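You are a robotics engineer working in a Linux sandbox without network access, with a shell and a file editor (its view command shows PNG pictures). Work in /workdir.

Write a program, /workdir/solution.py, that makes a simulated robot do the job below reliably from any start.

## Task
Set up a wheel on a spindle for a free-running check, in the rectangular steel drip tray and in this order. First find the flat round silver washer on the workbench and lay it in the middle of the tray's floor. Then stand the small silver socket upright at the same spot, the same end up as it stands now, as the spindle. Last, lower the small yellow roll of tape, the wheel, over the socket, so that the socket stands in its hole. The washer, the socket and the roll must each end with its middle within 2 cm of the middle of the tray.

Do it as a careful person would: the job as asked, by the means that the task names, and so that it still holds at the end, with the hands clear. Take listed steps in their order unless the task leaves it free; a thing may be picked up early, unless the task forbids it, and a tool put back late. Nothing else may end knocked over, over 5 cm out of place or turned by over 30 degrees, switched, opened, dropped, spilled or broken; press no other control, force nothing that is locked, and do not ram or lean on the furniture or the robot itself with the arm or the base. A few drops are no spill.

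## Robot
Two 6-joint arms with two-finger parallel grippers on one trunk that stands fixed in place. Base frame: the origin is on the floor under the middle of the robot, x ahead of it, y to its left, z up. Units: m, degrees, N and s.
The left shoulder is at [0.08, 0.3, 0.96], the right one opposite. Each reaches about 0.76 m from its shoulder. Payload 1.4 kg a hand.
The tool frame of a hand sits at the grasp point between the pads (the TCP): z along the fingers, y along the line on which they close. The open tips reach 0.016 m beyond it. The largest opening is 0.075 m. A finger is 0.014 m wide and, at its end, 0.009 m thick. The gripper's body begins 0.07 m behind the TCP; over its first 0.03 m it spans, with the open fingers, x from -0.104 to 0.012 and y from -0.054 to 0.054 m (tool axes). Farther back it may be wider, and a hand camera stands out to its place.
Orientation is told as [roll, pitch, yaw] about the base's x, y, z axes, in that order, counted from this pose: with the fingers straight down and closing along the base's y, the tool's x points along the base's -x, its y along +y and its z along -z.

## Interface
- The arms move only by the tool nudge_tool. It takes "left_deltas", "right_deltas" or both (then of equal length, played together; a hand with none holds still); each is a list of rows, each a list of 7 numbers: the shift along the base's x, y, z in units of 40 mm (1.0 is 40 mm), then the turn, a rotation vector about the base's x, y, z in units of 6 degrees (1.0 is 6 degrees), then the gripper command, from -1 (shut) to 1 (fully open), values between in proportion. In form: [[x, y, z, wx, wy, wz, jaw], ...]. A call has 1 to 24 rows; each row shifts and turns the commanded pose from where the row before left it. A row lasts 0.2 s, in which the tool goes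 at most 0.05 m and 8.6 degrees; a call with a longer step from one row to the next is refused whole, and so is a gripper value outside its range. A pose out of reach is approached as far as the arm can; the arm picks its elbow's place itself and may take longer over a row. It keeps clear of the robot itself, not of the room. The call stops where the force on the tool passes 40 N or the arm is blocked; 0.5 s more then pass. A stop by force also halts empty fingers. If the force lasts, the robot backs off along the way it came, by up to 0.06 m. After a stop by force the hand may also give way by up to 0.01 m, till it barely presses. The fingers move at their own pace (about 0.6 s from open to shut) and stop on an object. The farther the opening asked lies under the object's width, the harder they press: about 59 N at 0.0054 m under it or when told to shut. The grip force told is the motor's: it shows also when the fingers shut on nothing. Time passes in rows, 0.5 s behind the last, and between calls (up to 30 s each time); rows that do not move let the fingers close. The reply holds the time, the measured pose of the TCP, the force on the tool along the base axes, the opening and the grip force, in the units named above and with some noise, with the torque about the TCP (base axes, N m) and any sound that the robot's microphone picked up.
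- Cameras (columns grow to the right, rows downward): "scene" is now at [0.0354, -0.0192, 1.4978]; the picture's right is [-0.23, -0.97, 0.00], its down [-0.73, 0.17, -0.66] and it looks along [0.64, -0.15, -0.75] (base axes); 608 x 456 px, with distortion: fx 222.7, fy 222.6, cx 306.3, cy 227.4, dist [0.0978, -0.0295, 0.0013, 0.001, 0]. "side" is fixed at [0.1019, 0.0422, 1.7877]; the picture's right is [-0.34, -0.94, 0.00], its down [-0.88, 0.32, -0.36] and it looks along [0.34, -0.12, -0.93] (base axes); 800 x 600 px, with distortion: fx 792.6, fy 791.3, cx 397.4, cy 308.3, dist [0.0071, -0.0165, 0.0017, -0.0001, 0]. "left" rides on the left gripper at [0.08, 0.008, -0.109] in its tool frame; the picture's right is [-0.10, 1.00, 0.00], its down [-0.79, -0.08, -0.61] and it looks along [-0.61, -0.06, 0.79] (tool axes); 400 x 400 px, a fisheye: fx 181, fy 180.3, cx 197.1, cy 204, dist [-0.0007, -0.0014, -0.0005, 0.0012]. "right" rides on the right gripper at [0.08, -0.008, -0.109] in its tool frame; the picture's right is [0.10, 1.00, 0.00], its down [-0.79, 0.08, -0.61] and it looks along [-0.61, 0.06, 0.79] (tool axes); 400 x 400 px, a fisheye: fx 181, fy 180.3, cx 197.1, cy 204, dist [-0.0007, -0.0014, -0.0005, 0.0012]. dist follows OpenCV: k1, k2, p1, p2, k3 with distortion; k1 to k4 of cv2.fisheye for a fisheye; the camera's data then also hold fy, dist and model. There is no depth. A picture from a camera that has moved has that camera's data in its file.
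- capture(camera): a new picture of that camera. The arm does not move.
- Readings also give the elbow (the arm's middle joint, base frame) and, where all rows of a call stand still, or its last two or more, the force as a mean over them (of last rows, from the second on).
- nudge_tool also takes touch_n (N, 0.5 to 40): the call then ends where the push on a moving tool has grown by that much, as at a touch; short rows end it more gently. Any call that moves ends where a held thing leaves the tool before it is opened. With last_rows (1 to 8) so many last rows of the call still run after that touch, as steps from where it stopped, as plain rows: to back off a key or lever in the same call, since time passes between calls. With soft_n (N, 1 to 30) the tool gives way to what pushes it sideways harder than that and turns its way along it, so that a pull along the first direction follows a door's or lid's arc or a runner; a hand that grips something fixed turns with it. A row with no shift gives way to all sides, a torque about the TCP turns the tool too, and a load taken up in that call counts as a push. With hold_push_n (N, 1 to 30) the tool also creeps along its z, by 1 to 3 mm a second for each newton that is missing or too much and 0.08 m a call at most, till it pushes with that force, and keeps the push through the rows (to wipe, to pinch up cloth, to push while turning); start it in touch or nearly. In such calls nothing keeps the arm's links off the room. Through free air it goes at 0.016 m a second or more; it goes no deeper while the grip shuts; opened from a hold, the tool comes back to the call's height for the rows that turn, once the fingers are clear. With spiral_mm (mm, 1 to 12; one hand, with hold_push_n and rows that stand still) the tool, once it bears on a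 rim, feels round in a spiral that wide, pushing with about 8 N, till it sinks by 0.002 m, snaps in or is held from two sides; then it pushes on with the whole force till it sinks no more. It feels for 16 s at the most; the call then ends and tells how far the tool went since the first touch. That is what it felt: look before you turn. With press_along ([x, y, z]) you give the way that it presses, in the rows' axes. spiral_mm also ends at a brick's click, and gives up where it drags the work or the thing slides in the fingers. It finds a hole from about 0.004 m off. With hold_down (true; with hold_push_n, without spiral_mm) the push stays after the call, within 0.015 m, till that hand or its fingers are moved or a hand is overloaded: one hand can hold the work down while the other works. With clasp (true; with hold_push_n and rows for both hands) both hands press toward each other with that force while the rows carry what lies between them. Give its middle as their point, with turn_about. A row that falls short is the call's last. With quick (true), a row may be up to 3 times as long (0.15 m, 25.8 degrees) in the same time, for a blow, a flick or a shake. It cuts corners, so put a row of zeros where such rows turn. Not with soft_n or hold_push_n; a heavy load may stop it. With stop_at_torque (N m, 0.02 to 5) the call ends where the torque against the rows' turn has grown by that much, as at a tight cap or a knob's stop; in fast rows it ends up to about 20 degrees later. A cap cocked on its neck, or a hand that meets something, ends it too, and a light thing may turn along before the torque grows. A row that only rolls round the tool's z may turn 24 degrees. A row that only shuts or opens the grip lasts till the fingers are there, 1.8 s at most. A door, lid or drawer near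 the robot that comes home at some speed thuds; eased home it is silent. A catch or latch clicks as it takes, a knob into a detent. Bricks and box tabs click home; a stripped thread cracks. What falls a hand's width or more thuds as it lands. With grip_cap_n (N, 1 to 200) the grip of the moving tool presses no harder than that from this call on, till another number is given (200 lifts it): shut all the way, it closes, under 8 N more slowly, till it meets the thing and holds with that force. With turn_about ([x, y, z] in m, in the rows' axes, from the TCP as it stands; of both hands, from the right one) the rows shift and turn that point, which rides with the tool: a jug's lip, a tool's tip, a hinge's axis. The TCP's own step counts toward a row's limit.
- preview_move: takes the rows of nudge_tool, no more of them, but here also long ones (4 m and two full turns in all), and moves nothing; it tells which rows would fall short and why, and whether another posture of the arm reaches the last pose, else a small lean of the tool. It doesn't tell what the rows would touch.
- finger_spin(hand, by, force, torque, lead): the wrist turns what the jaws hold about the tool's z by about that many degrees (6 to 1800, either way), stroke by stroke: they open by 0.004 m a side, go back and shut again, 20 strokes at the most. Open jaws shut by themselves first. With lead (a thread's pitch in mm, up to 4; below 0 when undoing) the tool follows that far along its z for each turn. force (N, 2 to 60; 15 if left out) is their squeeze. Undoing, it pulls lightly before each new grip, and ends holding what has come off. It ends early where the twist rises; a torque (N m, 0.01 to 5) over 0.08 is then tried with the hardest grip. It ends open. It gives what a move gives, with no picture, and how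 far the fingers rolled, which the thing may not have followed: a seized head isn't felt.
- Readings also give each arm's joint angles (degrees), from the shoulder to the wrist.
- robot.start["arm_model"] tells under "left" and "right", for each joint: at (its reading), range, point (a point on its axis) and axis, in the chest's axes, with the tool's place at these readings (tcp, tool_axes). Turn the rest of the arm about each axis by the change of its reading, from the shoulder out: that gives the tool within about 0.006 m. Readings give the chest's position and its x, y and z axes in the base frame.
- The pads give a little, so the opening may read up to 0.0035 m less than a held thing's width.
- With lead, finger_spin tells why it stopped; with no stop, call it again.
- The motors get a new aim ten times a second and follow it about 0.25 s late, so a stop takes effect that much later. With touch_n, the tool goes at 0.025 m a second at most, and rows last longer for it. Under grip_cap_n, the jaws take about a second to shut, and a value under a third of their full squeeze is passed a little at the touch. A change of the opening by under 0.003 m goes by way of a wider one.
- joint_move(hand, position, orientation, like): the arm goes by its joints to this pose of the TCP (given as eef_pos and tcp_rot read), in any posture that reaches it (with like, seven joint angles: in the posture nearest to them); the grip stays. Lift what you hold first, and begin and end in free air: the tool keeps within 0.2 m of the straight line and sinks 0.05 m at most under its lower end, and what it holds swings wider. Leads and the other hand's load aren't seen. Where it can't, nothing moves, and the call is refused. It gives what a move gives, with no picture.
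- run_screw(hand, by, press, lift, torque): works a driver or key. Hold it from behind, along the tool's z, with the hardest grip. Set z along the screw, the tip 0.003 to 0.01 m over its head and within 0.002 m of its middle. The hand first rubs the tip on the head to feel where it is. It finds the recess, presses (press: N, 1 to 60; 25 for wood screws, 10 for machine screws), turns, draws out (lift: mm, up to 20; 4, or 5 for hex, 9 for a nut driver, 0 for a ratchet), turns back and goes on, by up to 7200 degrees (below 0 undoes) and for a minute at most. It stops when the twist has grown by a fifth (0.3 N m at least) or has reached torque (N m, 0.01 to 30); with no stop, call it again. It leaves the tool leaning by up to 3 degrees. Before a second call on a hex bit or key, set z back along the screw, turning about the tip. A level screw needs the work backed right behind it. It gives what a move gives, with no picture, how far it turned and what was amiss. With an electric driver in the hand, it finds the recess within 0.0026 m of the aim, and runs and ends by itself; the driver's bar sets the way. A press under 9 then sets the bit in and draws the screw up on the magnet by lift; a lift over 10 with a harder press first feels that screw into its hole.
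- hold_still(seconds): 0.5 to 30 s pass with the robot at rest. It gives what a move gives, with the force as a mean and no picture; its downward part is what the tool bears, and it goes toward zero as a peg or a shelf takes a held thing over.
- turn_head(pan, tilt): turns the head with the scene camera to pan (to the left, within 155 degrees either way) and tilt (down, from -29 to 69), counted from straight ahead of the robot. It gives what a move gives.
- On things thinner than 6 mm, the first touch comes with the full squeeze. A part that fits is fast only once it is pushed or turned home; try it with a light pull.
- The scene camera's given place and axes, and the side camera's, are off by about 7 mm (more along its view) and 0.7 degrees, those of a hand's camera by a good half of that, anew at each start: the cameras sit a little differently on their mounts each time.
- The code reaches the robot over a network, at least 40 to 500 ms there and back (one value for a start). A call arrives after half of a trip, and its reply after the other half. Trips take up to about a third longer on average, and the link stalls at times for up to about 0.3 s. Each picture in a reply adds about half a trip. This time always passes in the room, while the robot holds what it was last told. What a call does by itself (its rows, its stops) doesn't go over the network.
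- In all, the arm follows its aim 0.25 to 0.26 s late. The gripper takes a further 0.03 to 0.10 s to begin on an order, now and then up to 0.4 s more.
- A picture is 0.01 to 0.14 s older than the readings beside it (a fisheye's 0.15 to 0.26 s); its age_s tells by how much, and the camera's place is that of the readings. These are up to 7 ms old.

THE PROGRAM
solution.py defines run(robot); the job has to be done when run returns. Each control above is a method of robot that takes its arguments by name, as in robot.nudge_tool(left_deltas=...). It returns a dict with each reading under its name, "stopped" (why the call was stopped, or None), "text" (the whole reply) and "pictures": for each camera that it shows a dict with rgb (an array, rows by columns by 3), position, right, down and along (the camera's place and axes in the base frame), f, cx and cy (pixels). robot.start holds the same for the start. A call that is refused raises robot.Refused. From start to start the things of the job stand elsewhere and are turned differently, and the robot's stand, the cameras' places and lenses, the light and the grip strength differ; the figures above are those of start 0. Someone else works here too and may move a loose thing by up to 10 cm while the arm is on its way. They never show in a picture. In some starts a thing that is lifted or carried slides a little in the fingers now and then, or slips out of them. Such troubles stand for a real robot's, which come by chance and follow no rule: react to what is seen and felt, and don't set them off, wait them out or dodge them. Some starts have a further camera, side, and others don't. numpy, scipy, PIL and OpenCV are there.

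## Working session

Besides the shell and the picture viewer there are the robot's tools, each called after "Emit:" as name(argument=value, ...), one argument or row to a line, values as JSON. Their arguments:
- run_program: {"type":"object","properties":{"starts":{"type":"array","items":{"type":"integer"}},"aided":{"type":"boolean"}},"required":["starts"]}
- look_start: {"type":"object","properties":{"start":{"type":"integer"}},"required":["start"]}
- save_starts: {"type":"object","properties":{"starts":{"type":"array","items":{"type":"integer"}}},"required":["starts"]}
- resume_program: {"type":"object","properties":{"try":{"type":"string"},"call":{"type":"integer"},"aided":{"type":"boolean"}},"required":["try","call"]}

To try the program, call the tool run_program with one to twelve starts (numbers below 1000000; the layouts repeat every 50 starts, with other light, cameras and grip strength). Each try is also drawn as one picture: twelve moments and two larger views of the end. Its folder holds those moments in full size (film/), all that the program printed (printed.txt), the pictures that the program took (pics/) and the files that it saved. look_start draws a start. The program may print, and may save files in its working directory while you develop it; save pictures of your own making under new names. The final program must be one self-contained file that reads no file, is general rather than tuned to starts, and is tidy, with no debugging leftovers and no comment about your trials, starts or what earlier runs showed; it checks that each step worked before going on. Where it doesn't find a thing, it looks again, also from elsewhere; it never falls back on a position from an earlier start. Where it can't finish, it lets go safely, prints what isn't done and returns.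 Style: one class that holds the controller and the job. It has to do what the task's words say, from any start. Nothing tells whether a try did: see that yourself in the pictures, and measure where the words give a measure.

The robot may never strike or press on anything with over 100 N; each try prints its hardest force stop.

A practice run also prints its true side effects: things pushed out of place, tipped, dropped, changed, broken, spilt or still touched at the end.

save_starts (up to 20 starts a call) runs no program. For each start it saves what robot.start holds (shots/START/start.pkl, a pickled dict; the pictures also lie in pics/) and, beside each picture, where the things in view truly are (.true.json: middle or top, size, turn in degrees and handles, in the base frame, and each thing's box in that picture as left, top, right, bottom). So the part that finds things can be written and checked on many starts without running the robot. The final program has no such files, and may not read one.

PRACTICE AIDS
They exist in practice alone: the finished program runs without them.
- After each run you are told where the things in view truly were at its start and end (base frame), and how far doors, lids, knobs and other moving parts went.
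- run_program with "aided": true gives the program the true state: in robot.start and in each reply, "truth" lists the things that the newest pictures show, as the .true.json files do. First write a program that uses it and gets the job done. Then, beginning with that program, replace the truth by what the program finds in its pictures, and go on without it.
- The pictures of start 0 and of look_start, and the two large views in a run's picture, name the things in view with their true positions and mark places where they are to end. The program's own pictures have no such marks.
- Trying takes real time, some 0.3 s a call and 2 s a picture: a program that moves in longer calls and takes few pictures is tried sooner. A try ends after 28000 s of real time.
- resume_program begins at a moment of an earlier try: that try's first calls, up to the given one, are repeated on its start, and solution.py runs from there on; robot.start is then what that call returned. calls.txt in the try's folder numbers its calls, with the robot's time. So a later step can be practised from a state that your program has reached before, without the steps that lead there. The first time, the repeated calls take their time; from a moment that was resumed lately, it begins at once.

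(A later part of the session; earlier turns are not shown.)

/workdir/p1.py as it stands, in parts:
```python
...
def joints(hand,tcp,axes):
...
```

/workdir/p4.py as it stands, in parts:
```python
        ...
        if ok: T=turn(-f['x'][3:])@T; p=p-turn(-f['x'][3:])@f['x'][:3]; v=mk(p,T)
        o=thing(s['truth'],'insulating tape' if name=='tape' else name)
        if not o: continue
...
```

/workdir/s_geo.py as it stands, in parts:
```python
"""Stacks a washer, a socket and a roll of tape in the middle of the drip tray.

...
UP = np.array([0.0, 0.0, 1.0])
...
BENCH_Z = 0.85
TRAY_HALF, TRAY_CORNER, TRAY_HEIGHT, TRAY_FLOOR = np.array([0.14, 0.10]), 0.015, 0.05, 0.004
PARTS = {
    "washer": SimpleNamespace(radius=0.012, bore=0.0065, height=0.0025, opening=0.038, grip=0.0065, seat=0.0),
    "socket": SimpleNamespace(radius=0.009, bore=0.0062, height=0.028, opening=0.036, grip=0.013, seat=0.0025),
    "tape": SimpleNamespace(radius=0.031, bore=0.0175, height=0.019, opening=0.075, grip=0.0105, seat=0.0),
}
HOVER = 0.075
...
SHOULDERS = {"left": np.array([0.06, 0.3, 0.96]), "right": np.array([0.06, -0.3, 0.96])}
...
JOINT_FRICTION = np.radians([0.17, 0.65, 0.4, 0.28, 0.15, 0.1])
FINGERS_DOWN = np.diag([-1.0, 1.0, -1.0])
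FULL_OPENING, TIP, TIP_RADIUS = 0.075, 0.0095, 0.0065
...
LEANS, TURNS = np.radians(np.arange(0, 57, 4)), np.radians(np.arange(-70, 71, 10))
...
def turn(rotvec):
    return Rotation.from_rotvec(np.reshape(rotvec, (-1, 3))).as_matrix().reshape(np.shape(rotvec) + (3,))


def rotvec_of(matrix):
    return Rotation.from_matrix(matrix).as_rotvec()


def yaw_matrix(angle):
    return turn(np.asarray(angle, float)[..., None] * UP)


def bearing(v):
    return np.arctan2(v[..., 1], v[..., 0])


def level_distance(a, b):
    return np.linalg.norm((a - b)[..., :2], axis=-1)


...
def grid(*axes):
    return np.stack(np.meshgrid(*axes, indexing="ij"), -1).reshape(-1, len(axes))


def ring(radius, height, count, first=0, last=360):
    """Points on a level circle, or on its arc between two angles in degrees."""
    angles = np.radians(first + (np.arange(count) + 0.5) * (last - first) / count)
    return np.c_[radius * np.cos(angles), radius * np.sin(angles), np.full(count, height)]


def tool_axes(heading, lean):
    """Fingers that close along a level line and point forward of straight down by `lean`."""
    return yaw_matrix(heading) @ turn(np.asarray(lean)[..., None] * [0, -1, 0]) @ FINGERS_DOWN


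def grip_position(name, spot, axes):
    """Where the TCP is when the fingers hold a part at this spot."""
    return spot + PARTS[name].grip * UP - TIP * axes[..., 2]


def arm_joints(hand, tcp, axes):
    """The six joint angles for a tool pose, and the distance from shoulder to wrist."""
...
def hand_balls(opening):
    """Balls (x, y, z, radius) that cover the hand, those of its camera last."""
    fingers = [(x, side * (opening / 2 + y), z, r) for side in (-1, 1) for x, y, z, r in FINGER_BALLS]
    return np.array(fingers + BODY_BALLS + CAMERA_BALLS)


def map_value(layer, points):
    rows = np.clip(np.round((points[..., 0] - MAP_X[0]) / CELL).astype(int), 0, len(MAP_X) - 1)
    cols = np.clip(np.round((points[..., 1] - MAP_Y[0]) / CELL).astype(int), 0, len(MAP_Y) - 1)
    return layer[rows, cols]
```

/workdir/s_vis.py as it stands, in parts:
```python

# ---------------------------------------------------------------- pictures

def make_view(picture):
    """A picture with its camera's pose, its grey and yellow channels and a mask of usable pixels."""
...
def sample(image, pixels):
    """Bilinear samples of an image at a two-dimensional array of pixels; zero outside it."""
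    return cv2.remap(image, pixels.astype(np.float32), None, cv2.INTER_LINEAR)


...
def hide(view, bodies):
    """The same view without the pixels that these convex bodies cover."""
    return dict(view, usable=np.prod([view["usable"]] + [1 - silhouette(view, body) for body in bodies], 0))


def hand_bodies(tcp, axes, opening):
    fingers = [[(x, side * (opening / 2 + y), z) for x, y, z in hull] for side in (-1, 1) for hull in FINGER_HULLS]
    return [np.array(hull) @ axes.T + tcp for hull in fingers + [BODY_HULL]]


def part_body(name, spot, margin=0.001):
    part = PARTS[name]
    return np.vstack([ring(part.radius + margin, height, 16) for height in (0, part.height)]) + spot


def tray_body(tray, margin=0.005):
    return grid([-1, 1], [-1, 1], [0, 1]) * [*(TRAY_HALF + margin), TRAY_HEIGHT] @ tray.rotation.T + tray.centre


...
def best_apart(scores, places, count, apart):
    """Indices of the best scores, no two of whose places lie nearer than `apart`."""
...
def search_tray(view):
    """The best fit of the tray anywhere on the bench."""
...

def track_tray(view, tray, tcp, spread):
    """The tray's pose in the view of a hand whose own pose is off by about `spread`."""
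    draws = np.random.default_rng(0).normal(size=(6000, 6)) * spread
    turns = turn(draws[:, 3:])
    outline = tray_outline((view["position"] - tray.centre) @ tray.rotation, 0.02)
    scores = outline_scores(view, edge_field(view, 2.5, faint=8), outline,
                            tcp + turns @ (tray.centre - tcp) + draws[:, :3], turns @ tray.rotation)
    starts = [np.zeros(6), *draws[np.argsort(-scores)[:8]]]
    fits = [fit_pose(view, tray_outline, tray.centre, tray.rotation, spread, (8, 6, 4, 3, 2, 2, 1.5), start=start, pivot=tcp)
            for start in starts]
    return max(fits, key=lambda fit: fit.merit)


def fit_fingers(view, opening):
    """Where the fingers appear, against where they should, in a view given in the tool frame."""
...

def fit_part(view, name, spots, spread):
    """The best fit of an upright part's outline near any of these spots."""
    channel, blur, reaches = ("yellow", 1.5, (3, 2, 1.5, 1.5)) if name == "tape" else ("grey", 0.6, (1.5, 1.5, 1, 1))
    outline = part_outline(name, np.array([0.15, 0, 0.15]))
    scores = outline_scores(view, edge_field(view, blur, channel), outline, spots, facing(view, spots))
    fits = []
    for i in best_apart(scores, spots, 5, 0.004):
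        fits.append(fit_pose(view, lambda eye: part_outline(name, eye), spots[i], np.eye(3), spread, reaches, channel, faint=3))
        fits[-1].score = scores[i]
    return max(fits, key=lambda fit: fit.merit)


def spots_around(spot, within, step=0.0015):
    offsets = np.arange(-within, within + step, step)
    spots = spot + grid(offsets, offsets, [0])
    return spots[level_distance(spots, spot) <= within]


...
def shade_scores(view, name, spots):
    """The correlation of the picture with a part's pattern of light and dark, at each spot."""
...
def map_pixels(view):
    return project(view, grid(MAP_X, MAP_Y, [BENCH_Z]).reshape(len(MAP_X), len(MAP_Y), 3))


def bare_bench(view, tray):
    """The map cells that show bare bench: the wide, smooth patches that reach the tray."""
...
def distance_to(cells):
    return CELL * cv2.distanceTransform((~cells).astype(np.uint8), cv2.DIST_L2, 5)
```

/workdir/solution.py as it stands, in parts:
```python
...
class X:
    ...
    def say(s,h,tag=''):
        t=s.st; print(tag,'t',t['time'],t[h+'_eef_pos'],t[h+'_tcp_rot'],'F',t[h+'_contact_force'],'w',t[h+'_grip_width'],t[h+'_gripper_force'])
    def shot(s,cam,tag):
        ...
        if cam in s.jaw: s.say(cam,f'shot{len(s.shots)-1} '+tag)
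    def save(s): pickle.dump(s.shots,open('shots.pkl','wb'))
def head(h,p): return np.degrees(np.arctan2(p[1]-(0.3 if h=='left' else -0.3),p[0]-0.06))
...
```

```bash
cd /workdir && cat > s_job.py <<'EOF'


# ---------------------------------------------------------------- the controller and the job

class WheelJob:
    """Works in rounds, each of which picks or puts one part. A setback ends its round with a RuntimeError."""

    ROUNDS = 45
    RELAY_COST = 7.0

    def __init__(self, robot):
        self.robot = robot
        self.readings = robot.start
        self.arms = {hand: self.new_arm(hand) for hand in SHOULDERS}
        self.tray = self.scene = self.bench = self.held = None
        self.spots = dict.fromkeys(PARTS)
        self.ruled_out = {name: [] for name in PARTS}

    def new_arm(self, hand):
        """What is known of an arm: its camera's mount, the errors of its readings and the play left in its joints."""
        tcp, axes = self.reading(hand)
        view = make_view(self.robot.start["pictures"][hand])
        return SimpleNamespace(lens=(view["position"] - tcp) @ axes, lens_axes=view["axes"] @ axes, lens_support=0.0,
                               bias=np.zeros(3), twist=np.eye(3), levelled=False, slack=np.zeros(6),
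                               opening=FULL_OPENING, parked=False)

    # ---- moving

    def reading(self, hand):
        turned = Rotation.from_euler("xyz", self.readings[f"{hand}_tcp_rot"], degrees=True)
        return np.array(self.readings[f"{hand}_eef_pos"]), turned.as_matrix() @ FINGERS_DOWN

    def pose(self, hand):
        tcp, axes = self.reading(hand)
        return tcp + self.arms[hand].bias, axes @ self.arms[hand].twist

    def width(self, hand):
        return self.readings[f"{hand}_grip_width"]

    def play(self, hand, rows):
        """Run rows of shift and turn."""
        arm = self.arms[hand]
        arm.parked = False
        jaw = 2 * arm.opening / FULL_OPENING - 1
        deltas = [[*(row[:3] / 0.04).tolist(), *(np.degrees(row[3:]) / 6).tolist(), jaw] for row in rows]
        for first in range(0, len(deltas), 24):
            self.readings = self.robot.nudge_tool(**{f"{hand}_deltas": deltas[first:first + 24]})
            if self.readings["stopped"]:
                arm.slack = np.zeros(6)
                raise RuntimeError(f"the {hand} arm stopped: {self.readings['stopped']}")

    def set_opening(self, hand, opening):
        self.arms[hand].opening = opening
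        self.play(hand, [np.zeros(6)])

    def step(self, hand, target, axes):
        """One straight move. Its first row takes up the joints' friction, so that the others take effect in full."""
        arm = self.arms[hand]
        tcp, now = self.reading(hand)
        change = np.r_[target - arm.bias - tcp, rotvec_of(axes @ arm.twist.T @ now.T)]
        trials = np.vstack([np.zeros(6), change, 1e-4 * np.eye(6)])
        angles = arm_joints(hand, tcp + trials[:, :3], turn(trials[:, 3:]) @ now)[0]
        wanted, jacobian = angles[1] - angles[0], (angles[2:] - angles[0]).T / 1e-4
        take_up = np.tanh(np.abs(wanted) / 0.003) * (np.sign(wanted) * JOINT_FRICTION - arm.slack)
        lead = np.linalg.lstsq(jacobian, take_up, rcond=1e-3)[0].clip(-0.03, 0.03)
        count = int(max(np.linalg.norm(change[:3]) / 0.03, np.linalg.norm(change[3:]) / 0.12)) + 1
        self.play(hand, [lead, *[change / count] * count, np.zeros(6)])
        made = arm_joints(hand, *self.reading(hand))[0] - angles[0]
        arm.slack = np.clip(arm.slack + take_up + wanted - made, -JOINT_FRICTION, JOINT_FRICTION)

    def move(self, hand, target, axes, within=0.0015):
        """Move through free air, and correct until the pose is reached."""
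        for _ in range(5):
            tcp, now = self.pose(hand)
            if np.linalg.norm(target - tcp) < within and np.linalg.norm(rotvec_of(axes @ now.T)) < 6 * within:
                return
            self.step(hand, target, axes)
        if np.linalg.norm(target - self.pose(hand)[0]) > within + 0.01:
            raise RuntimeError(f"the {hand} hand did not get where it was sent")

    def sink(self, hand, target, axes, beyond=0.0):
        """Go down in short steps. Returns how far the command ran on where something held the hand up, else 0."""
        pressed = 0.0
        while pressed < 0.005:
            height = self.pose(hand)[0][2] - target[2]
            if height + beyond < 0.001:
                return 0.0
            stride = min(np.clip(height / 2, 0.003, 0.009), max(height + beyond, 0.002))
            self.step(hand, target + (height - stride) * UP, axes)
            shortfall = stride - (height - (self.pose(hand)[0][2] - target[2]))
            pressed = pressed + shortfall if shortfall > stride / 2 else 0.0
        return pressed

    def rise(self, hand):
        """Go straight up until the fingers, and what they hold, are well over the tray's rim."""
        tcp, axes = self.pose(hand)
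        height = BENCH_Z + HOVER + 0.018 - tcp[2]
        if height > 0.012:
            self.step(hand, tcp + height * UP, axes)

    def park(self, hand):
        """Swing an arm out to the side, clear of the work and of the head's view."""
        if not self.arms[hand].parked:
            self.rise(hand)
            heading = np.sign(SHOULDERS[hand][1]) * 0.95
            self.step(hand, SHOULDERS[hand] + yaw_matrix(heading) @ [0.33, 0, 0.03], tool_axes(heading, 0.35))
            self.arms[hand].parked = True

    def travel(self, hand, target, axes):
        for other in SHOULDERS:
            if other != hand:
                self.park(other)
        self.rise(hand)
        self.move(hand, target, axes, 0.005)

    # ---- looking with the head

    def survey(self):
        """Find the tray and the bare bench with the scene camera, and the parts whose spots are unknown."""
        for hand in SHOULDERS:
            self.park(hand)
        for pan, tilt in ((0, 55), (-20, 50), (20, 50)):
            self.robot.turn_head(pan=pan, tilt=tilt)
            view = make_view(self.robot.capture(camera="scene")["pictures"]["scene"])
            fit = search_tray(view)
            if fit.support > 0.65:
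                break
        else:
            raise RuntimeError("the tray is not to be seen")
        rotation = yaw_matrix(bearing(fit.rotation[:, 0]))
        righted = rotation @ fit.rotation.T
        centre = view["position"] + righted @ (fit.centre - view["position"])
        lift = (BENCH_Z - centre[2]) * UP
        self.scene = dict(view, position=view["position"] + lift, axes=view["axes"] @ righted.T)
        self.tray = SimpleNamespace(centre=centre + lift, rotation=rotation)
        self.bench = bare_bench(self.scene, self.tray)
        for name in reversed(PARTS):
            if self.spots[name] is None:
                self.spots[name] = self.likeliest_spot(name)

    def likeliest_spot(self, name):
        """The spot on the bare bench or in the tray that looks most like the part, or None."""
        spots = grid(np.arange(0.28, 0.86, 0.003), np.arange(-0.65, 0.65, 0.003), [BENCH_Z])
        reach = PARTS[name].radius + 0.025
        spots = spots[(map_value(distance_to(self.bench), spots) < reach) | (self.wall_distance(spots) < -0.008)]
        for other, spot in self.spots.items():
            if other != name and spot is not None and self.wall_distance(spot) > 0:
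                spots = spots[level_distance(spots, spot) > PARTS[other].radius + 0.008]
        for spot in self.ruled_out[name]:
            spots = spots[level_distance(spots, spot) > 0.025]
        spots = self.on_ground(spots)
        scores = shade_scores(self.scene, name, spots)
        best = best_apart(scores, spots, 8, 0.03)
        bare = [map_value(self.bench, spots[i] + ring(reach + 0.01, 0, 16)).mean() if self.wall_distance(spots[i]) > 0 else 0.5
                for i in best]
        merits = scores[best] + 0.3 * np.array(bare)
        return spots[best[merits.argmax()]] if merits.max() > 0.8 else None

    # ---- looking with a hand

    def hand_view(self, hand, view):
        """The picture as taken from the hand's corrected pose, without the hand and what it holds."""
        arm, (tcp, axes) = self.arms[hand], self.pose(hand)
        view = dict(view, position=tcp + axes @ arm.lens, axes=arm.lens_axes @ axes.T)
        return hide(view, hand_bodies(tcp, axes, self.width(hand)))

    def look(self, hand):
        """Take a picture with a hand. The fingers in it place the camera, and the tray places the hand."""
        arm = self.arms[hand]
        picture = make_view(self.robot.capture(camera=hand)["pictures"][hand])
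        if arm.lens_support < 0.75 and arm.opening > 0:
            fit = fit_fingers(dict(picture, position=arm.lens, axes=arm.lens_axes), self.width(hand))
            if fit.support > max(arm.lens_support, 0.45):
                arm.lens, arm.lens_support = arm.lens - fit.centre, fit.support
        view, (tcp, axes) = self.hand_view(hand, picture), self.pose(hand)
        tray_seen = False
        if view["position"][2] > BENCH_Z + TRAY_HEIGHT + 0.025:
            spread = [0.005, 0.005, 0.004, 0.012, 0.012, 0.012] if arm.levelled else [0.012, 0.012, 0.006, 0.06, 0.06, 0.06]
            fit = track_tray(hide(view, self.held_bodies()), self.tray, tcp, np.array(spread))
            tray_seen = fit.support > 0.7 and fit.shown > 0.3
            if tray_seen:
                righted = self.tray.rotation @ fit.rotation.T
                arm.bias = arm.bias + self.tray.centre + righted @ (tcp - fit.centre) - tcp
                arm.twist = self.reading(hand)[1].T @ righted @ axes
        return dict(self.hand_view(hand, picture), tray_seen=tray_seen)

    def level(self, hand):
        """Learn how the hand truly lies from a look at the whole tray."""
        toward = self.tray.centre - SHOULDERS[hand]
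        heading, reach = bearing(toward), min(np.hypot(*toward[:2]) - 0.03, 0.48)
        for swivel in (0, 0.4, -0.4):
            self.travel(hand, SHOULDERS[hand] + yaw_matrix(heading) @ [reach, 0, 0.01], tool_axes(heading + swivel, 0.42))
            if self.look(hand)["tray_seen"]:
                self.arms[hand].levelled = True
                return
        self.tray = None
        raise RuntimeError("the tray is not where it was")

    def spot_in(self, view, name, within, near=None):
        """The part's spot as a hand's picture shows it within that distance of where it is expected, or None."""
        near = self.spots[name] if near is None else near
        spots = spots_around(near, within)
        if within > 0.02:
            spots = self.on_ground(spots[np.abs(self.wall_distance(spots)) > 0.008])
        else:
            spots = np.vstack([spots + height * UP for height in (-0.003, 0, 0.003)])
        fit = fit_part(view, name, spots, [0.01, 0.01, 0.004, 0.015, 0.015, 1e-4])
        return fit.centre if fit.score > 0.3 and fit.support > 0.45 else None

    def sight(self, hand, name, within):
        """Measure a part anew. Returns how far from its expected spot it is."""
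        view, expected = self.look(hand), self.spots[name]
        for reach in (within, 0.13):
            spot = self.spot_in(view, name, reach)
            if spot is not None:
                self.spots[name] = spot
                return level_distance(spot, expected)
        self.ruled_out[name].append(expected)
        self.spots[name] = None
        raise RuntimeError(f"the {name} is not where it was expected")

    def held_spot(self):
        tcp, axes = self.pose(self.held.hand)
        return tcp + axes @ self.held.offset

    def held_bodies(self):
        return [part_body(self.held.name, self.held_spot(), 0.003)] if self.held else []

    def check_hold(self, view):
        """Make sure that the part is still in the fingers, and see how it sits there."""
        name, hand = self.held.name, self.held.hand
        if abs(self.width(hand) + 0.001 - 2 * PARTS[name].radius) > 0.004:
            raise RuntimeError(f"the {name} is not in the fingers")
        tcp, axes = self.pose(hand)
        slides = np.arange(-0.009, 0.0091, 0.001)
        fit = fit_part(view, name, self.held_spot() + grid(slides, [0], slides) @ axes.T, [0.002, 0.002, 0.002, 0.03, 0.03, 1e-4])
        if fit.score > 0.3 and fit.support > 0.55:
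            self.held.offset = (fit.centre - tcp) @ axes * [1, 0, 1]

    # ---- planning

    def wall_distance(self, points):
        """Level distance to the tray's wall, negative inside."""
        over = np.abs((points - self.tray.centre) @ self.tray.rotation)[..., :2] - TRAY_HALF
        return np.linalg.norm(np.maximum(over, 0), axis=-1) + np.minimum(over.max(-1), 0)

    def on_ground(self, spots):
        return spots * [1, 1, 0] + (BENCH_Z + TRAY_FLOOR * (self.wall_distance(spots) < 0))[..., None] * UP

    def goal(self, name):
        """Where a part belongs: on the middle of the tray, or of what is stacked there."""
        below = [self.spots[other] for other in list(PARTS)[:list(PARTS).index(name)] if self.in_place(other)]
        return self.on_ground(np.mean(below or [self.tray.centre], 0)) + PARTS[name].seat * UP

    def in_place(self, name):
        spot = self.spots[name]
        if spot is None or self.held and self.held.name == name:
            return False
        allowed = {"washer": 0.01, "socket": 0.006, "tape": 0.008}[name]
        goal = self.goal(name)
        return level_distance(spot, goal) < allowed and level_distance(spot, self.tray.centre) < 0.016 and spot[2] < goal[2] + 0.008

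    def clutter(self):
        """The map cells behind the bench's front edge that show neither bench, tray nor part."""
        bodies = [tray_body(self.tray, 0.015)] + [part_body(n, s, 0.015) for n, s in self.spots.items() if s is not None]
        known = self.bench | (sample(hide(self.scene, bodies)["usable"], map_pixels(self.scene)) < 1)
        cells = ((np.cumsum(known, 0) > 0) & ~known).astype(np.uint8)
        return cv2.morphologyEx(cells, cv2.MORPH_OPEN, np.ones((8, 8))) > 0

    def pose_costs(self, hand, name, spots):
        """The cost and heading of the best way to hold a part at each spot, for each lean."""
        headings = bearing(spots - SHOULDERS[hand])[:, None, None] + TURNS + 0 * LEANS[:, None]
        axes = tool_axes(headings, LEANS[:, None])
        tcp = grip_position(name, spots[:, None, None], axes)
        balls = hand_balls(PARTS[name].opening)
        points = tcp[..., None, :] + balls[:, :3] @ np.swapaxes(axes, -1, -2)
        heights = points[..., 2] - BENCH_Z
        gaps = np.hypot(self.wall_distance(points), np.maximum(heights - TRAY_HEIGHT, 0))
        gaps[..., -1] = np.minimum(gaps[..., -1], heights[..., -1] + 0.008)
        for other in ("socket", "tape"):
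            if other != name and self.spots[other] is not None:
                beside = np.maximum(level_distance(points, self.spots[other]) - PARTS[other].radius, 0)
                gaps = np.minimum(gaps, np.hypot(beside, np.maximum(heights - PARTS[other].height, 0)))
        gap = (gaps - balls[:, 3]).min(-1)
        room = np.hypot(map_value(distance_to(self.clutter()), points), np.maximum(heights - 0.125, 0))
        room = (room - balls[:, 3]).min(-1)
        angles, stretch = arm_joints(hand, tcp + HOVER * UP, axes @ self.arms[hand].twist.T)
        costs = ((np.maximum(0.025 - gap, 0) / 0.007) ** 2 + (np.clip(0.02 - room, 0, 0.03) / 0.017) ** 2
                 + (np.maximum(stretch - 0.47, 0) / 0.02) ** 2 + (TURNS / 0.7) ** 2 + ((LEANS[:, None] - 0.38) / 0.35) ** 2)
        costs[(gap < 0.002) | (stretch > 0.507) | (np.abs(angles[..., 3:]) > [1.45, 1.2, 1.9]).any(-1)] = np.inf
        return costs.min(-1), np.take_along_axis(headings, costs.argmin(-1)[..., None], -1)[..., 0]

    def free_spots(self, name):
        """Spots on the bare bench where a part may be set down for a while."""
        spots = grid(np.arange(0.3, 0.7, 0.03), np.arange(-0.45, 0.45, 0.03), [BENCH_Z])
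        return spots[map_value(distance_to(~self.bench), spots) > PARTS[name].radius + 0.02]

    def route(self, name, into_tray):
        """How to take a part and where to put it: in the tray or, if that is awkward, where either hand can take it better."""
        spots = np.array([self.spots[name], self.goal(name)])
        for stops in (spots, np.vstack([spots, self.free_spots(name)])):
            costs, headings = (np.array(both) for both in zip(*(self.pose_costs(hand, name, stops) for hand in SHOULDERS)))
            taking = costs[:, 0]
            if self.held:
                taking = np.where(np.outer([hand == self.held.hand for hand in SHOULDERS], LEANS == self.held.lean), 0, np.inf)
            onward = (costs + costs[:, 1:2]).min((0, 2)) + self.RELAY_COST
            onward[:2] = np.inf, 0 if into_tray else np.inf
            total = taking[:, None] + costs + onward[:, None]
            if total.min() < self.RELAY_COST:
                break
        if np.isinf(total.min()):
            raise RuntimeError(f"there is no way to move the {name}")
        arm, stop, lean = np.unravel_index(total.argmin(), total.shape)
        return SimpleNamespace(hand=list(SHOULDERS)[arm], lean=LEANS[lean], spot=stops[stop], into_tray=stop == 1,
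                               pick_axes=tool_axes(headings[arm, 0, lean], LEANS[lean]),
                               put_axes=tool_axes(headings[arm, stop, lean], LEANS[lean]))

    # ---- picking and putting

    def pick(self, name, route):
        hand, axes, part = route.hand, route.pick_axes, PARTS[name]

        def over(height):
            return grip_position(name, self.spots[name] + height * UP, axes)

        def follow(within):
            if self.sight(hand, name, within) > 0.015:
                raise RuntimeError(f"the {name} lies elsewhere, so the move is planned anew")

        self.set_opening(hand, part.opening)
        self.travel(hand, over(HOVER), axes)
        follow(0.04)
        clear = part.height + 0.01 + TIP_RADIUS - part.grip
        self.move(hand, over(clear + 0.005), axes, 0.003)
        follow(0.012)
        feel = 0.012 if part.grip <= TIP_RADIUS else 0.0
        for _ in range(3):
            self.move(hand, over(clear), axes)
            self.sink(hand, over(0), axes, feel)
            follow(0.012)
            miss = over(0) - self.pose(hand)[0]
            if np.hypot(*miss[:2]) < 0.0035 and abs(miss[2]) < 0.004:
                break
            self.step(hand, self.pose(hand)[0] + clear * UP, axes)
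        else:
            raise RuntimeError(f"the fingers did not come down around the {name}")
        tcp, now = self.pose(hand)
        self.held = SimpleNamespace(name=name, hand=hand, lean=route.lean, offset=(self.spots[name] - tcp) @ now * [1, 0, 1])
        self.set_opening(hand, 0.0)
        self.rise(hand)
        self.check_hold(self.look(hand))

    def put(self, route):
        name, hand, axes = self.held.name, route.hand, route.put_axes
        spot, below = route.spot, list(PARTS)[:list(PARTS).index(name)] if route.into_tray else []

        def over(height):
            return spot + height * UP - axes @ self.held.offset

        self.travel(hand, over(HOVER), axes)
        view = self.look(hand)
        self.check_hold(view)
        if route.into_tray:
            if not view["tray_seen"]:
                self.tray = None
                raise RuntimeError("the tray is not where it was")
            if below:
                seen = self.spot_in(hide(view, self.held_bodies()), below[-1], 0.012)
                if seen is not None:
                    self.spots[below[-1]] = seen
            spot = self.goal(name)
        clear = 0.012 + (PARTS["socket"].height if "socket" in below else 0)
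        for _ in range(3):
            self.move(hand, over(clear), axes)
            self.check_hold(self.look(hand))
            if level_distance(self.held_spot(), spot) < 0.002:
                break
        pressed = self.sink(hand, over(0), axes, 0.014)
        if not pressed or self.held_spot()[2] > spot[2] + 0.008:
            raise RuntimeError(f"the {name} did not come down on its place")
        self.play(hand, [np.r_[pressed * UP, 0, 0, 0]])
        self.check_hold(self.look(hand))
        self.spots[name] = self.held_spot() * [1, 1, 0] + spot[2] * UP
        self.held = None
        self.set_opening(hand, PARTS[name].opening)
        self.rise(hand)
        seen = self.spot_in(self.look(hand), name, 0.012)
        if seen is not None:
            self.spots[name] = seen

    def recover(self):
        """After a setback, write off a part that has left the fingers and lift the hands."""
        if self.held and abs(self.width(self.held.hand) + 0.001 - 2 * PARTS[self.held.name].radius) > 0.004:
            name, hand = self.held.name, self.held.hand
            self.spots[name], self.held = self.on_ground(self.held_spot()), None
            self.set_opening(hand, PARTS[name].opening)
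        for hand in SHOULDERS:
            self.rise(hand)

    # ---- the job

    def work(self):
        """One round. Returns whether the job is done."""
        if self.tray is None:
            self.survey()
        left = [name for name in PARTS if not self.in_place(name)]
        if not left:
            return True
        name = left[0]
        if self.spots[name] is None:
            self.survey()
            if self.spots[name] is None:
                raise RuntimeError(f"the {name} is not to be seen")
        route = self.route(name, True)
        if self.held:
            self.put(route)
        elif self.arms[route.hand].levelled:
            self.pick(name, route)
        else:
            self.level(route.hand)
        return False

    def run(self):
        troubled = False
        for _ in range(self.ROUNDS):
            try:
                if troubled:
                    troubled = False
                    self.recover()
                if self.work():
                    break
            except RuntimeError as setback:
                print(f"Setback: {setback}.")
                troubled = True
        for hand in SHOULDERS:
            self.park(hand)


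def run(robot):
    WheelJob(robot).run()
EOF
cat > dbg.py <<'EOF'


# ================= development layer =================
import pickle as _pk, traceback as _tb, copy as _cp
np.set_printoptions(precision=1,suppress=True,linewidth=220,sign=' ',floatmode='fixed')
_TN={'washer':'washer','socket':'socket','tape':'insulating tape'}
class _Rob:
    def __init__(s,r): s.r=r; s.start=r.start; s.Refused=r.Refused; s.truth=None; s.shots=[]; s.job=None; s.n=0; s.last={}
    def __getattr__(s,k):
        f=getattr(s.r,k)
        def g(**a):
            s.n+=1; r=f(**a)
            if k=='capture':
                s.truth=r.get('truth')
                for t in s.truth or []: s.last[t['name']]=t
                s.shots.append(dict(cam=a['camera'],pic=r['pictures'][a['camera']],st={k:v for k,v in s.job.readings.items() if k not in('pictures','truth','arm_model')},truth=s.truth,call=s.n,tag=s.job.tag,before=s.job.snap()))
            elif 'sound' in r.get('text',''): print('   SOUND',[l for l in r['text'].split('\n') if 'sound' in l])
            return r
        return g
class Dbg(WheelJob):
    ROUNDS=24
    tag=''
    def snap(s): return _cp.deepcopy(dict(arms=s.arms,tray=s.tray,spots=s.spots,held=s.held))
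    def say(s,*a): print(f"[{s.robot.n:3d} {s.readings['time']:5.1f}]",*a)
    def terr(s,name,spot):
        t=[t for t in s.robot.truth or [] if t['name']==_TN[name]]; tr=s.robot.last.get('drip tray')
        if not t or tr is None or spot is None: return ''
        t=t[0]; a=np.radians(tr['yaw']); b=bearing(s.tray.rotation[:,0]); d=(b-a+np.pi/2)%np.pi-np.pi/2
        p=yaw_matrix(d)@(np.array(t['centre'])-PARTS[name].height/2*UP-[*tr.get('top',tr.get('centre'))[:2],.85])+s.tray.centre
        return f"err {(spot-p)*1e3} tilt {t.get('tilt')}"
    def survey(s):
        s.tag='survey'; super().survey(); s.say('survey tray',s.tray.centre*1e3,np.degrees(bearing(s.tray.rotation[:,0])).round(1))
        for n,p in s.spots.items(): s.say('   ',n,None if p is None else p*1e3,s.terr(n,p))
    def look(s,h):
        v=super().look(h); a=s.arms[h]; s.robot.shots[-1]['after']=s.snap(); f=_last.get('track_tray'); _last['track_tray']=None
        s.say(f'look#{len(s.robot.shots)-1}',h,'tcp',s.pose(h)[0]*1e3,'bias',a.bias*1e3,'twist',np.degrees(rotvec_of(a.twist)),f'w {s.width(h)*1e3:.1f} lens {a.lens_support:.2f}',f'tray {f.support:.2f} {f.shown:.2f}' if f else ''); return v
    def spot_in(s,v,n,within,*a,**k):
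        p=super().spot_in(v,n,within,*a,**k); f=_last['fit_part']
        s.say(f'    {n} r{within} sc {f.score:.2f} sup {f.support:.2f} shown {f.shown:.2f}','NONE' if p is None else '',f.centre*1e3,s.terr(n,f.centre)); return p
    def check_hold(s,v):
        super().check_hold(v); f=_last['fit_part']
        s.say(f'    held sc {f.score:.2f} sup {f.support:.2f} off',s.held.offset*1e3,'tilt',np.degrees(f.change[3:5]),s.terr(s.held.name,s.held_spot()))
    def route(s,n,t):
        r=super().route(n,t); hd=lambda A:np.degrees(bearing(np.cross(A[:,1],UP)))
        s.say(f'route {n} {r.hand} lean {np.degrees(r.lean):.0f} head {hd(r.pick_axes):.0f} {hd(r.put_axes):.0f}','tray' if r.into_tray else f'RELAY {r.spot*1e3}'); return r
    def step(s,h,t,A):
        p=s.pose(h)[0]; super().step(h,t,A); q,Q=s.pose(h)
        _steps.append((s.robot.n,h,t-p,q-t,rotvec_of(Q@A.T),s.readings[h+'_contact_force'],s.tag))
    def sink(s,h,t,A,b=0.):
        k=len(_steps); r=super().sink(h,t,A,b); s.say(f'  sink pressed {r*1e3:.1f} at',(s.pose(h)[0]-t)*1e3,'F',s.readings[h+'_contact_force'],'short',np.array([x[3][2] for x in _steps[k:]])*1e3); return r
    def pick(s,n,*a): s.tag='pick '+n; super().pick(n,*a)
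    def put(s,*a): s.tag='put '+s.held.name; super().put(*a)
    def level(s,h): s.tag='level'; super().level(h)
_last={}; _steps=[]
def _wrap(n):
    f=globals()[n]
    def g(*a,**k): _last[n]=f(*a,**k); return _last[n]
    globals()[n]=g
for _n in('track_tray','fit_part'): _wrap(_n)
def run(robot):
    r=_Rob(robot); j=Dbg(r); r.job=j
    try: j.run()
    except Exception: print(_tb.format_exc())
    finally: _pk.dump(dict(shots=r.shots,steps=_steps),open('shots.pkl','wb')); print('calls',r.n,'time',j.readings['time'])
EOF
cat > mk.sh <<'EOF'
cat s_geo.py s_vis.py s_job.py > sol.py; cat sol.py dbg.py $@ > solution.py; python3 -c "import solution"
EOF
sh mk.sh
```

```text
(no output)
```

Emit:
run_program(
  starts=[10],
  aided=true,
)

```text
start 10: the program ran to its end; ended at 204 s after 127 calls; force stops 0; side effects: socket tipped; picture: runs/007_start10/film.png
truly, at the start (base frame, m): washer middle [0.533, -0.33, 0.851], turned -69.0 degrees; drip tray top [0.473, -0.013, 0.854], turned -68.0 degrees; socket middle [0.449, 0.269, 0.864], turned 103.0 degrees; insulating tape middle [0.527, 0.246, 0.859], turned 119.0 degrees; filter bowl middle [0.69, 0.325, 0.91], turned -90.0 degrees; drip tray middle [0.473, -0.013, 0.875], turned -68.0 degrees; sponge middle [0.69, 0.47, 0.866]; dust cap middle [0.72, -0.58, 0.858], turned -90.0 degrees; filter bowl middle [0.8, 0.34, 0.91], turned -90.0 degrees; filter housing middle [0.755, 0.115, 0.995], turned -86.0 degrees; scouring pad middle [0.695, -0.305, 0.855]; nut middle [0.742, 0.59, 0.868], turned -50.0 degrees
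truly, at the end (base frame, m): washer middle [0.47, -0.024, 0.855], turned -34.0 degrees; drip tray top [0.473, -0.013, 0.854], turned -68.0 degrees; socket middle [0.485, 0.012, 0.862], turned -47.0 degrees; insulating tape middle [0.527, 0.246, 0.859], turned 119.0 degrees
truly, parts that move: sander trigger turns from 0 (shut) to 6 (open) degrees: -0 at the start, -0 to -0 on the way, -0 at the end
-55.6 -138.2    6.5] tilt 90
Setback: the socket is not where it was expected.
[113 174.2] survey tray [480.7 -20.2 850.0] 112.0
[113 174.2]     washer [475.8 -19.8 853.1] err [-1.9 11.4 -0.6] tilt 0
[113 174.2]     socket [ 493.0  232.0  850.0] err [   0.3  227.2    2.0] tilt 90
[113 174.2]     tape [ 538.0  241.0  850.0] err [ 3.4  2.1  0.5] tilt 0
[113 174.2] route socket left lean 28 head 11 -38 tray
[117 183.2] look#26 left tcp [ 489.4  227.5  945.3] bias [ 6.4 -2.3 -0.3] twist [-0.8  1.4  0.2] w 35.6 lens 0.85 tray 0.87 0.43
[117 183.2]     socket r0.04 sc 0.23 sup 0.29 shown 1.00 NONE [ 532.1  244.3  849.7] err [  39.4  239.4    1.7] tilt 90
[117 183.2]     socket r0.13 sc 0.22 sup 0.36 shown 1.00 NONE [ 548.9  117.8  850.0] err [  56.2  113.0    2.0] tilt 90
Setback: the socket is not where it was expected.
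[120 188.2] survey tray [480.7 -20.2 850.0] 112.0
[120 188.2]     washer [475.8 -19.8 853.1] err [-1.9 11.4 -0.6] tilt 0
[120 188.2]     socket [ 505.0  208.0  850.0] err [  12.3  203.2    2.0] tilt 90
[120 188.2]     tape [ 538.0  241.0  850.0] err [ 3.3  2.2  0.5] tilt 0
[120 188.2] route socket left lean 28 head 38 -38 tray
[124 197.3] look#28 left tcp [ 502.9  205.8  946.9] bias [ 6.4 -2.3 -0.3] twist [-0.8  1.4  0.2] w 35.6 lens 0.85 tray 0.67 0.21
[124 197.3]     socket r0.04 sc 0.19 sup 0.29 shown 1.00 NONE [ 531.9  238.0  849.4] err [  39.2  233.2    1.4] tilt 90
[124 197.3]     socket r0.13 sc 0.26 sup 0.30 shown 1.00 NONE [ 547.2  241.8  849.9] err [  54.5  237.0    1.9] tilt 90
Setback: the socket is not where it was expected.
[127 202.5] survey tray [480.7 -20.2 850.0] 112.0
[127 202.5]     washer [475.8 -19.8 853.1] err [-1.9 11.4 -0.6] tilt 0
[127 202.5]     socket [ 655.0 -596.0  850.0] err [ 162.3 -600.8    2.0] tilt 90
[127 202.5]     tape [ 538.0  241.0  850.0] err [ 3.4  2.2  0.5] tilt 0
Setback: there is no way to move the socket.
Setback: there is no way to move the socket.
Setback: there is no way to move the socket.
Setback: there is no way to move the socket.
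Setback: there is no way to move the socket.
Setback: there is no way to move the socket.
Setback: there is no way to move the socket.
Setback: there is no way to move the socket.
Setback: there is no way to move the socket.
Setback: there is no way to move the socket.
Setback: there is no way to move the socket.
Setback: there is no way to move the socket.
Setback: there is no way to move the socket.
Setback: there is no way to move the socket.
calls 127 time 202.5
```

```bash
cd /workdir && head -75 runs/007_start10/printed.txt | cut -c1-190
```

```text
[  6   8.9] survey tray [480.7 -20.2 850.0] 112.0
[  6   8.9]     washer [ 541.0 -341.0  850.0] err [ 0.3 -3.8  0.2] tilt 0
[  6   8.9]     socket [ 460.0  262.0  850.0] err [ 3.3  0.2  0.0] tilt 0
[  6   8.9]     tape [ 538.0  241.0  850.0] err [ 3.3  2.2  0.5] tilt 0
[  6   8.9] route washer right lean 24 head -5 54 tray
[  8  19.9] look#1 right tcp [463.5 -40.1 976.2] bias [ 7.3 -1.5  4.9] twist [ 3.9 -2.2 -1.2] w 75.0 lens 0.69 tray 0.89 0.92
[  8  19.9] route washer right lean 28 head -5 44 tray
[ 12  26.2] look#2 right tcp [ 538.1 -341.2  940.6] bias [ 7.3 -1.5  4.9] twist [ 3.9 -2.2 -1.2] w 38.3 lens 0.70 tray 0.87 0.25
[ 12  26.2]     washer r0.04 sc 0.65 sup 0.72 shown 1.00  [ 544.0 -333.9  850.2] err [ 3.3  3.2  0.4] tilt 0
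[ 15  29.6] look#3 right tcp [ 539.5 -333.3  882.1] bias [ 7.3 -1.5  4.9] twist [ 3.9 -2.2 -1.2] w 38.3 lens 0.89 tray 0.73 0.19
[ 15  29.6]     washer r0.012 sc 0.69 sup 0.82 shown 1.00  [ 540.4 -331.6  853.9] err [-0.3  5.5  4.2] tilt 0
[ 22  38.9]   sink pressed 7.3 at [ 0.3 -0.3  0.8] F [2.6, -0.5, 8.7] short [ 2.0 -1.4  1.7  2.8  2.8]
[ 23  38.9] look#4 right tcp [ 536.3 -331.6  869.6] bias [ 7.3 -1.5  4.9] twist [ 3.9 -2.2 -1.2] w 37.9 lens 0.89 
[ 23  38.9]     washer r0.012 sc 0.71 sup 0.79 shown 1.00  [ 543.5 -332.6  851.3] err [ 2.8  4.6  1.6] tilt 0
[ 26  41.9] look#5 right tcp [ 537.5 -332.6  933.6] bias [ 7.3 -1.5  4.9] twist [ 3.9 -2.2 -1.2] w 21.7 lens 0.89 tray 0.86 0.25
[ 26  41.9]     held sc 0.52 sup 0.68 off [  0.0   0.0  21.3] tilt [-0.3 -0.2] err [ 3.6  5.6  1.0] tilt 0
[ 26  41.9] route washer right lean 28 head -4 44 tray
[ 28  45.9] look#6 right tcp [473.2 -23.7 947.3] bias [ 7.9 -0.6  3.2] twist [ 4.1 -1.7 -1.7] w 21.7 lens 0.89 tray 0.86 0.75
[ 28  45.9]     held sc 0.45 sup 0.73 off [  1.1   0.0  19.4] tilt [ 0.1 -0.0] err [ 1.2  2.0 -0.1] tilt 1
[ 33  52.0] look#7 right tcp [472.8 -24.7 883.5] bias [ 6.8  0.9  3.0] twist [ 3.5 -1.5 -1.8] w 21.7 lens 0.89 tray 0.72 0.65
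[ 33  52.0]     held sc 0.41 sup 0.55 off [  1.1   0.0  19.4] tilt [-0.0 -0.1] err [ 0.8  2.2  0.1] tilt 1
[ 39  59.0] look#8 right tcp [475.9 -24.5 886.3] bias [ 6.6  1.1  4.1] twist [ 3.6 -1.4 -1.7] w 21.7 lens 0.89 tray 0.74 0.66
[ 39  59.0]     held sc 0.34 sup 0.59 off [-4.1  0.0 26.7] tilt [-0.5  0.3] err [ 6.0  8.8 -3.0] tilt 1
[ 41  61.2] look#9 right tcp [468.6 -29.4 886.3] bias [ 5.7  2.5  3.5] twist [ 3.7 -1.1 -1.8] w 21.7 lens 0.89 tray 0.74 0.67
[ 41  61.2]     held sc 0.32 sup 0.58 off [-7.2  0.0 31.6] tilt [-0.0  0.2] err [ 8.3 12.4 -5.9] tilt 1
[ 49  71.9]   sink pressed 5.5 at [ 4.3  2.3 -7.2] F [1.4, 0.7, 4.2] short [-0.7  0.3  1.2  1.0  1.6  1.0  2.9  2.6]
[ 51  72.7] look#10 right tcp [469.5 -32.3 871.5] bias [ 5.7  2.5  3.5] twist [ 3.7 -1.1 -1.8] w 21.7 lens 0.89 
[ 51  72.7]     held sc 0.51 sup 0.68 off [-7.2  0.0 31.4] tilt [ 0.2  0.1] err [ 8.4 13.7 -7.2] tilt 2
[ 54  75.9] look#11 right tcp [467.1 -36.9 944.6] bias [ 6.9  0.9  3.4] twist [ 3.9 -1.4 -1.9] w 37.9 lens 0.89 tray 0.86 0.81
[ 54  75.9]     washer r0.012 sc 0.62 sup 0.67 shown 1.00  [479.3 -26.6 850.1] err [ 2.6  4.6 -3.7] tilt 0
[ 54  75.9] route socket left lean 28 head -5 -38 tray
[ 57  86.9] look#12 left tcp [ 449.6   14.2  969.2] bias [ 5.6  2.3 -1.6] twist [-1.0  1.0  0.5] w 74.8 lens 0.73 tray 0.87 0.90
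[ 57  86.9] route socket left lean 28 head -5 -38 tray
[ 60  91.8] look#13 left tcp [ 452.8  260.3  950.3] bias [ 3.7 -2.8  1.0] twist [-0.6  0.9  0.2] w 35.7 lens 0.85 tray 0.89 0.63
[ 60  91.8]     socket r0.04 sc 0.63 sup 0.55 shown 1.00  [ 456.9  266.1  852.1] err [ 0.2  4.3  2.1] tilt 0
[ 62  94.3] look#14 left tcp [ 453.6  267.1  909.5] bias [ 3.5 -2.5  2.0] twist [-0.4  0.8  0.3] w 35.7 lens 0.85 tray 0.86 0.58
[ 62  94.3]     socket r0.012 sc 0.69 sup 0.80 shown 1.00  [ 454.8  266.7  852.6] err [-1.9  4.9  2.6] tilt 0
[ 68 102.4]   sink pressed 0.0 at [-0.6 -0.2  0.9] F [-1.9, -0.2, 2.4] short [-1.3 -1.5 -0.8 -0.3]
[ 69 102.4] look#15 left tcp [ 449.1  267.6  873.0] bias [ 2.8 -1.9  0.0] twist [-0.2  0.7  0.2] w 35.7 lens 0.85 tray 0.83 0.56
[ 69 102.4]     socket r0.012 sc 0.55 sup 0.72 shown 1.00  [ 453.3  265.9  852.0] err [-3.4  4.1  2.0] tilt 0
[ 72 105.6] look#16 left tcp [ 452.0  266.9  943.1] bias [ 3.6 -2.6  0.4] twist [-0.4  0.7  0.2] w 15.8 lens 0.85 tray 0.89 0.61
[ 72 105.6]     held sc 0.41 sup 0.69 off [ 3.6 -0.0 21.7] tilt [-0.3 -0.1] err [ 0.3  3.4  2.3] tilt 1
[ 72 105.6] route socket left lean 28 head -5 -38 tray
[ 75 110.7] look#17 left tcp [476.2 -16.7 948.8] bias [ 5.7  1.9 -3.1] twist [-0.9  1.3  0.5] w 15.8 lens 0.85 tray 0.87 0.62
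[ 75 110.7]     held sc 0.35 sup 0.79 off [ 2.2 -0.0 23.5] tilt [ 0.0  0.2] err [ 1.5  1.3  0.9] tilt 1
[ 75 110.7]     washer r0.012 sc 0.87 sup 0.85 shown 1.00  [481.6 -34.7 846.7] err [ 4.9 -3.6 -7.0] tilt 0
[ 81 117.7] look#18 left tcp [470.6 -14.5 887.6] bias [ 4.6  1.0 -3.3] twist [-0.9  1.4  0.6] w 15.8 lens 0.85 tray 0.84 0.53
[ 81 117.7]     held sc 0.40 sup 0.80 off [ 3.2 -0.0 21.9] tilt [-0.2 -0.2] err [-0.4  2.2  0.8] tilt 1
[ 83 119.7] look#19 left tcp [474.1 -17.5 888.6] bias [ 4.2 -0.2 -3.6] twist [-0.9  1.4  0.8] w 15.8 lens 0.85 tray 0.85 0.53
[ 83 119.7]     held sc 0.36 sup 0.71 off [ 1.0 -0.0 25.1] tilt [ 0.1 -0.1] err [ 2.9 -0.9 -1.0] tilt 1
[ 89 126.7] look#20 left tcp [475.9 -14.9 896.5] bias [ 6.1 -0.4 -3.5] twist [-1.2  1.3  0.6] w 15.8 lens 0.85 tray 0.86 0.55
[ 89 126.7]     held sc 0.49 sup 0.76 off [ 2.5 -0.0 23.1] tilt [-0.0 -0.3] err [ 1.1 -2.0  0.0] tilt 2
[ 95 134.8]   sink pressed 5.7 at [ 1.0 -1.5 -0.5] F [0.0, 1.2, 3.1] short [ 2.7  1.3 -0.3 -0.6  2.6  3.1]
[ 97 135.6] look#21 left tcp [475.3 -16.7 877.4] bias [ 6.6 -0.7 -3.8] twist [-1.3  1.2  0.6] w 15.8 lens 0.85 tray 0.87 0.48
[ 97 135.6]     held sc 0.34 sup 0.63 off [ 2.4 -0.0 23.2] tilt [-0.2 -0.1] err [ 1.6 -3.1 -1.1] tilt 2
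[100 139.8] look#22 left tcp [473.5 -14.3 941.4] bias [ 5.8  0.1 -3.6] twist [-1.1  1.2  0.6] w 35.6 lens 0.85 tray 0.88 0.64
[100 139.8]     socket r0.012 sc 0.25 sup 0.33 shown 1.00 NONE [471.7 -25.2 853.5] err [-21.0 -30.0   5.5] tilt 90
[100 139.8] route washer right lean 28 head 72 54 tray
[105 153.8] look#23 right tcp [481.4 -37.7 936.0] bias [ 6.9  0.9  3.4] twist [ 3.9 -1.4 -1.9] w 37.9 lens 0.89 tray 0.67 0.72
[105 153.8]     washer r0.04 sc 0.51 sup 0.62 shown 1.00  [475.8 -19.8 853.1] err [-1.9 11.4 -0.6] tilt 0
Setback: the washer lies elsewhere, so the move is planned anew.
[105 153.8] route socket left lean 28 head -37 -38 tray
[110 167.3] look#24 left tcp [478.0 -19.2 954.9] bias [ 6.0  0.8 -2.6] twist [-1.0  1.2  0.5] w 35.6 lens 0.85 tray 0.88 0.65
[110 167.3]     socket r0.04 sc 0.52 sup 0.42 shown 1.00 NONE [464.1 -16.4 854.5] err [-28.6 -21.2   6.5] tilt 90
[110 167.3]     socket r0.13 sc 0.33 sup 0.42 shown 1.00 NONE [ 437.1 -133.4  854.5] err [ -55.6 -138.2    6.5] tilt 90
Setback: the socket is not where it was expected.
[113 174.2] survey tray [480.7 -20.2 850.0] 112.0
[113 174.2]     washer [475.8 -19.8 853.1] err [-1.9 11.4 -0.6] tilt 0
[113 174.2]     socket [ 493.0  232.0  850.0] err [   0.3  227.2    2.0] tilt 90
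[113 174.2]     tape [ 538.0  241.0  850.0] err [ 3.4  2.1  0.5] tilt 0
[113 174.2] route socket left lean 28 head 11 -38 tray
[117 183.2] look#26 left tcp [ 489.4  227.5  945.3] bias [ 6.4 -2.3 -0.3] twist [-0.8  1.4  0.2] w 35.6 lens 0.85 tray 0.87 0.43
[117 183.2]     socket r0.04 sc 0.23 sup 0.29 shown 1.00 NONE [ 532.1  244.3  849.7] err [  39.4  239.4    1.7] tilt 90
[117 183.2]     socket r0.13 sc 0.22 sup 0.36 shown 1.00 NONE [ 548.9  117.8  850.0] err [  56.2  113.0    2.0] tilt 90
Setback: the socket is not where it was expected.
```

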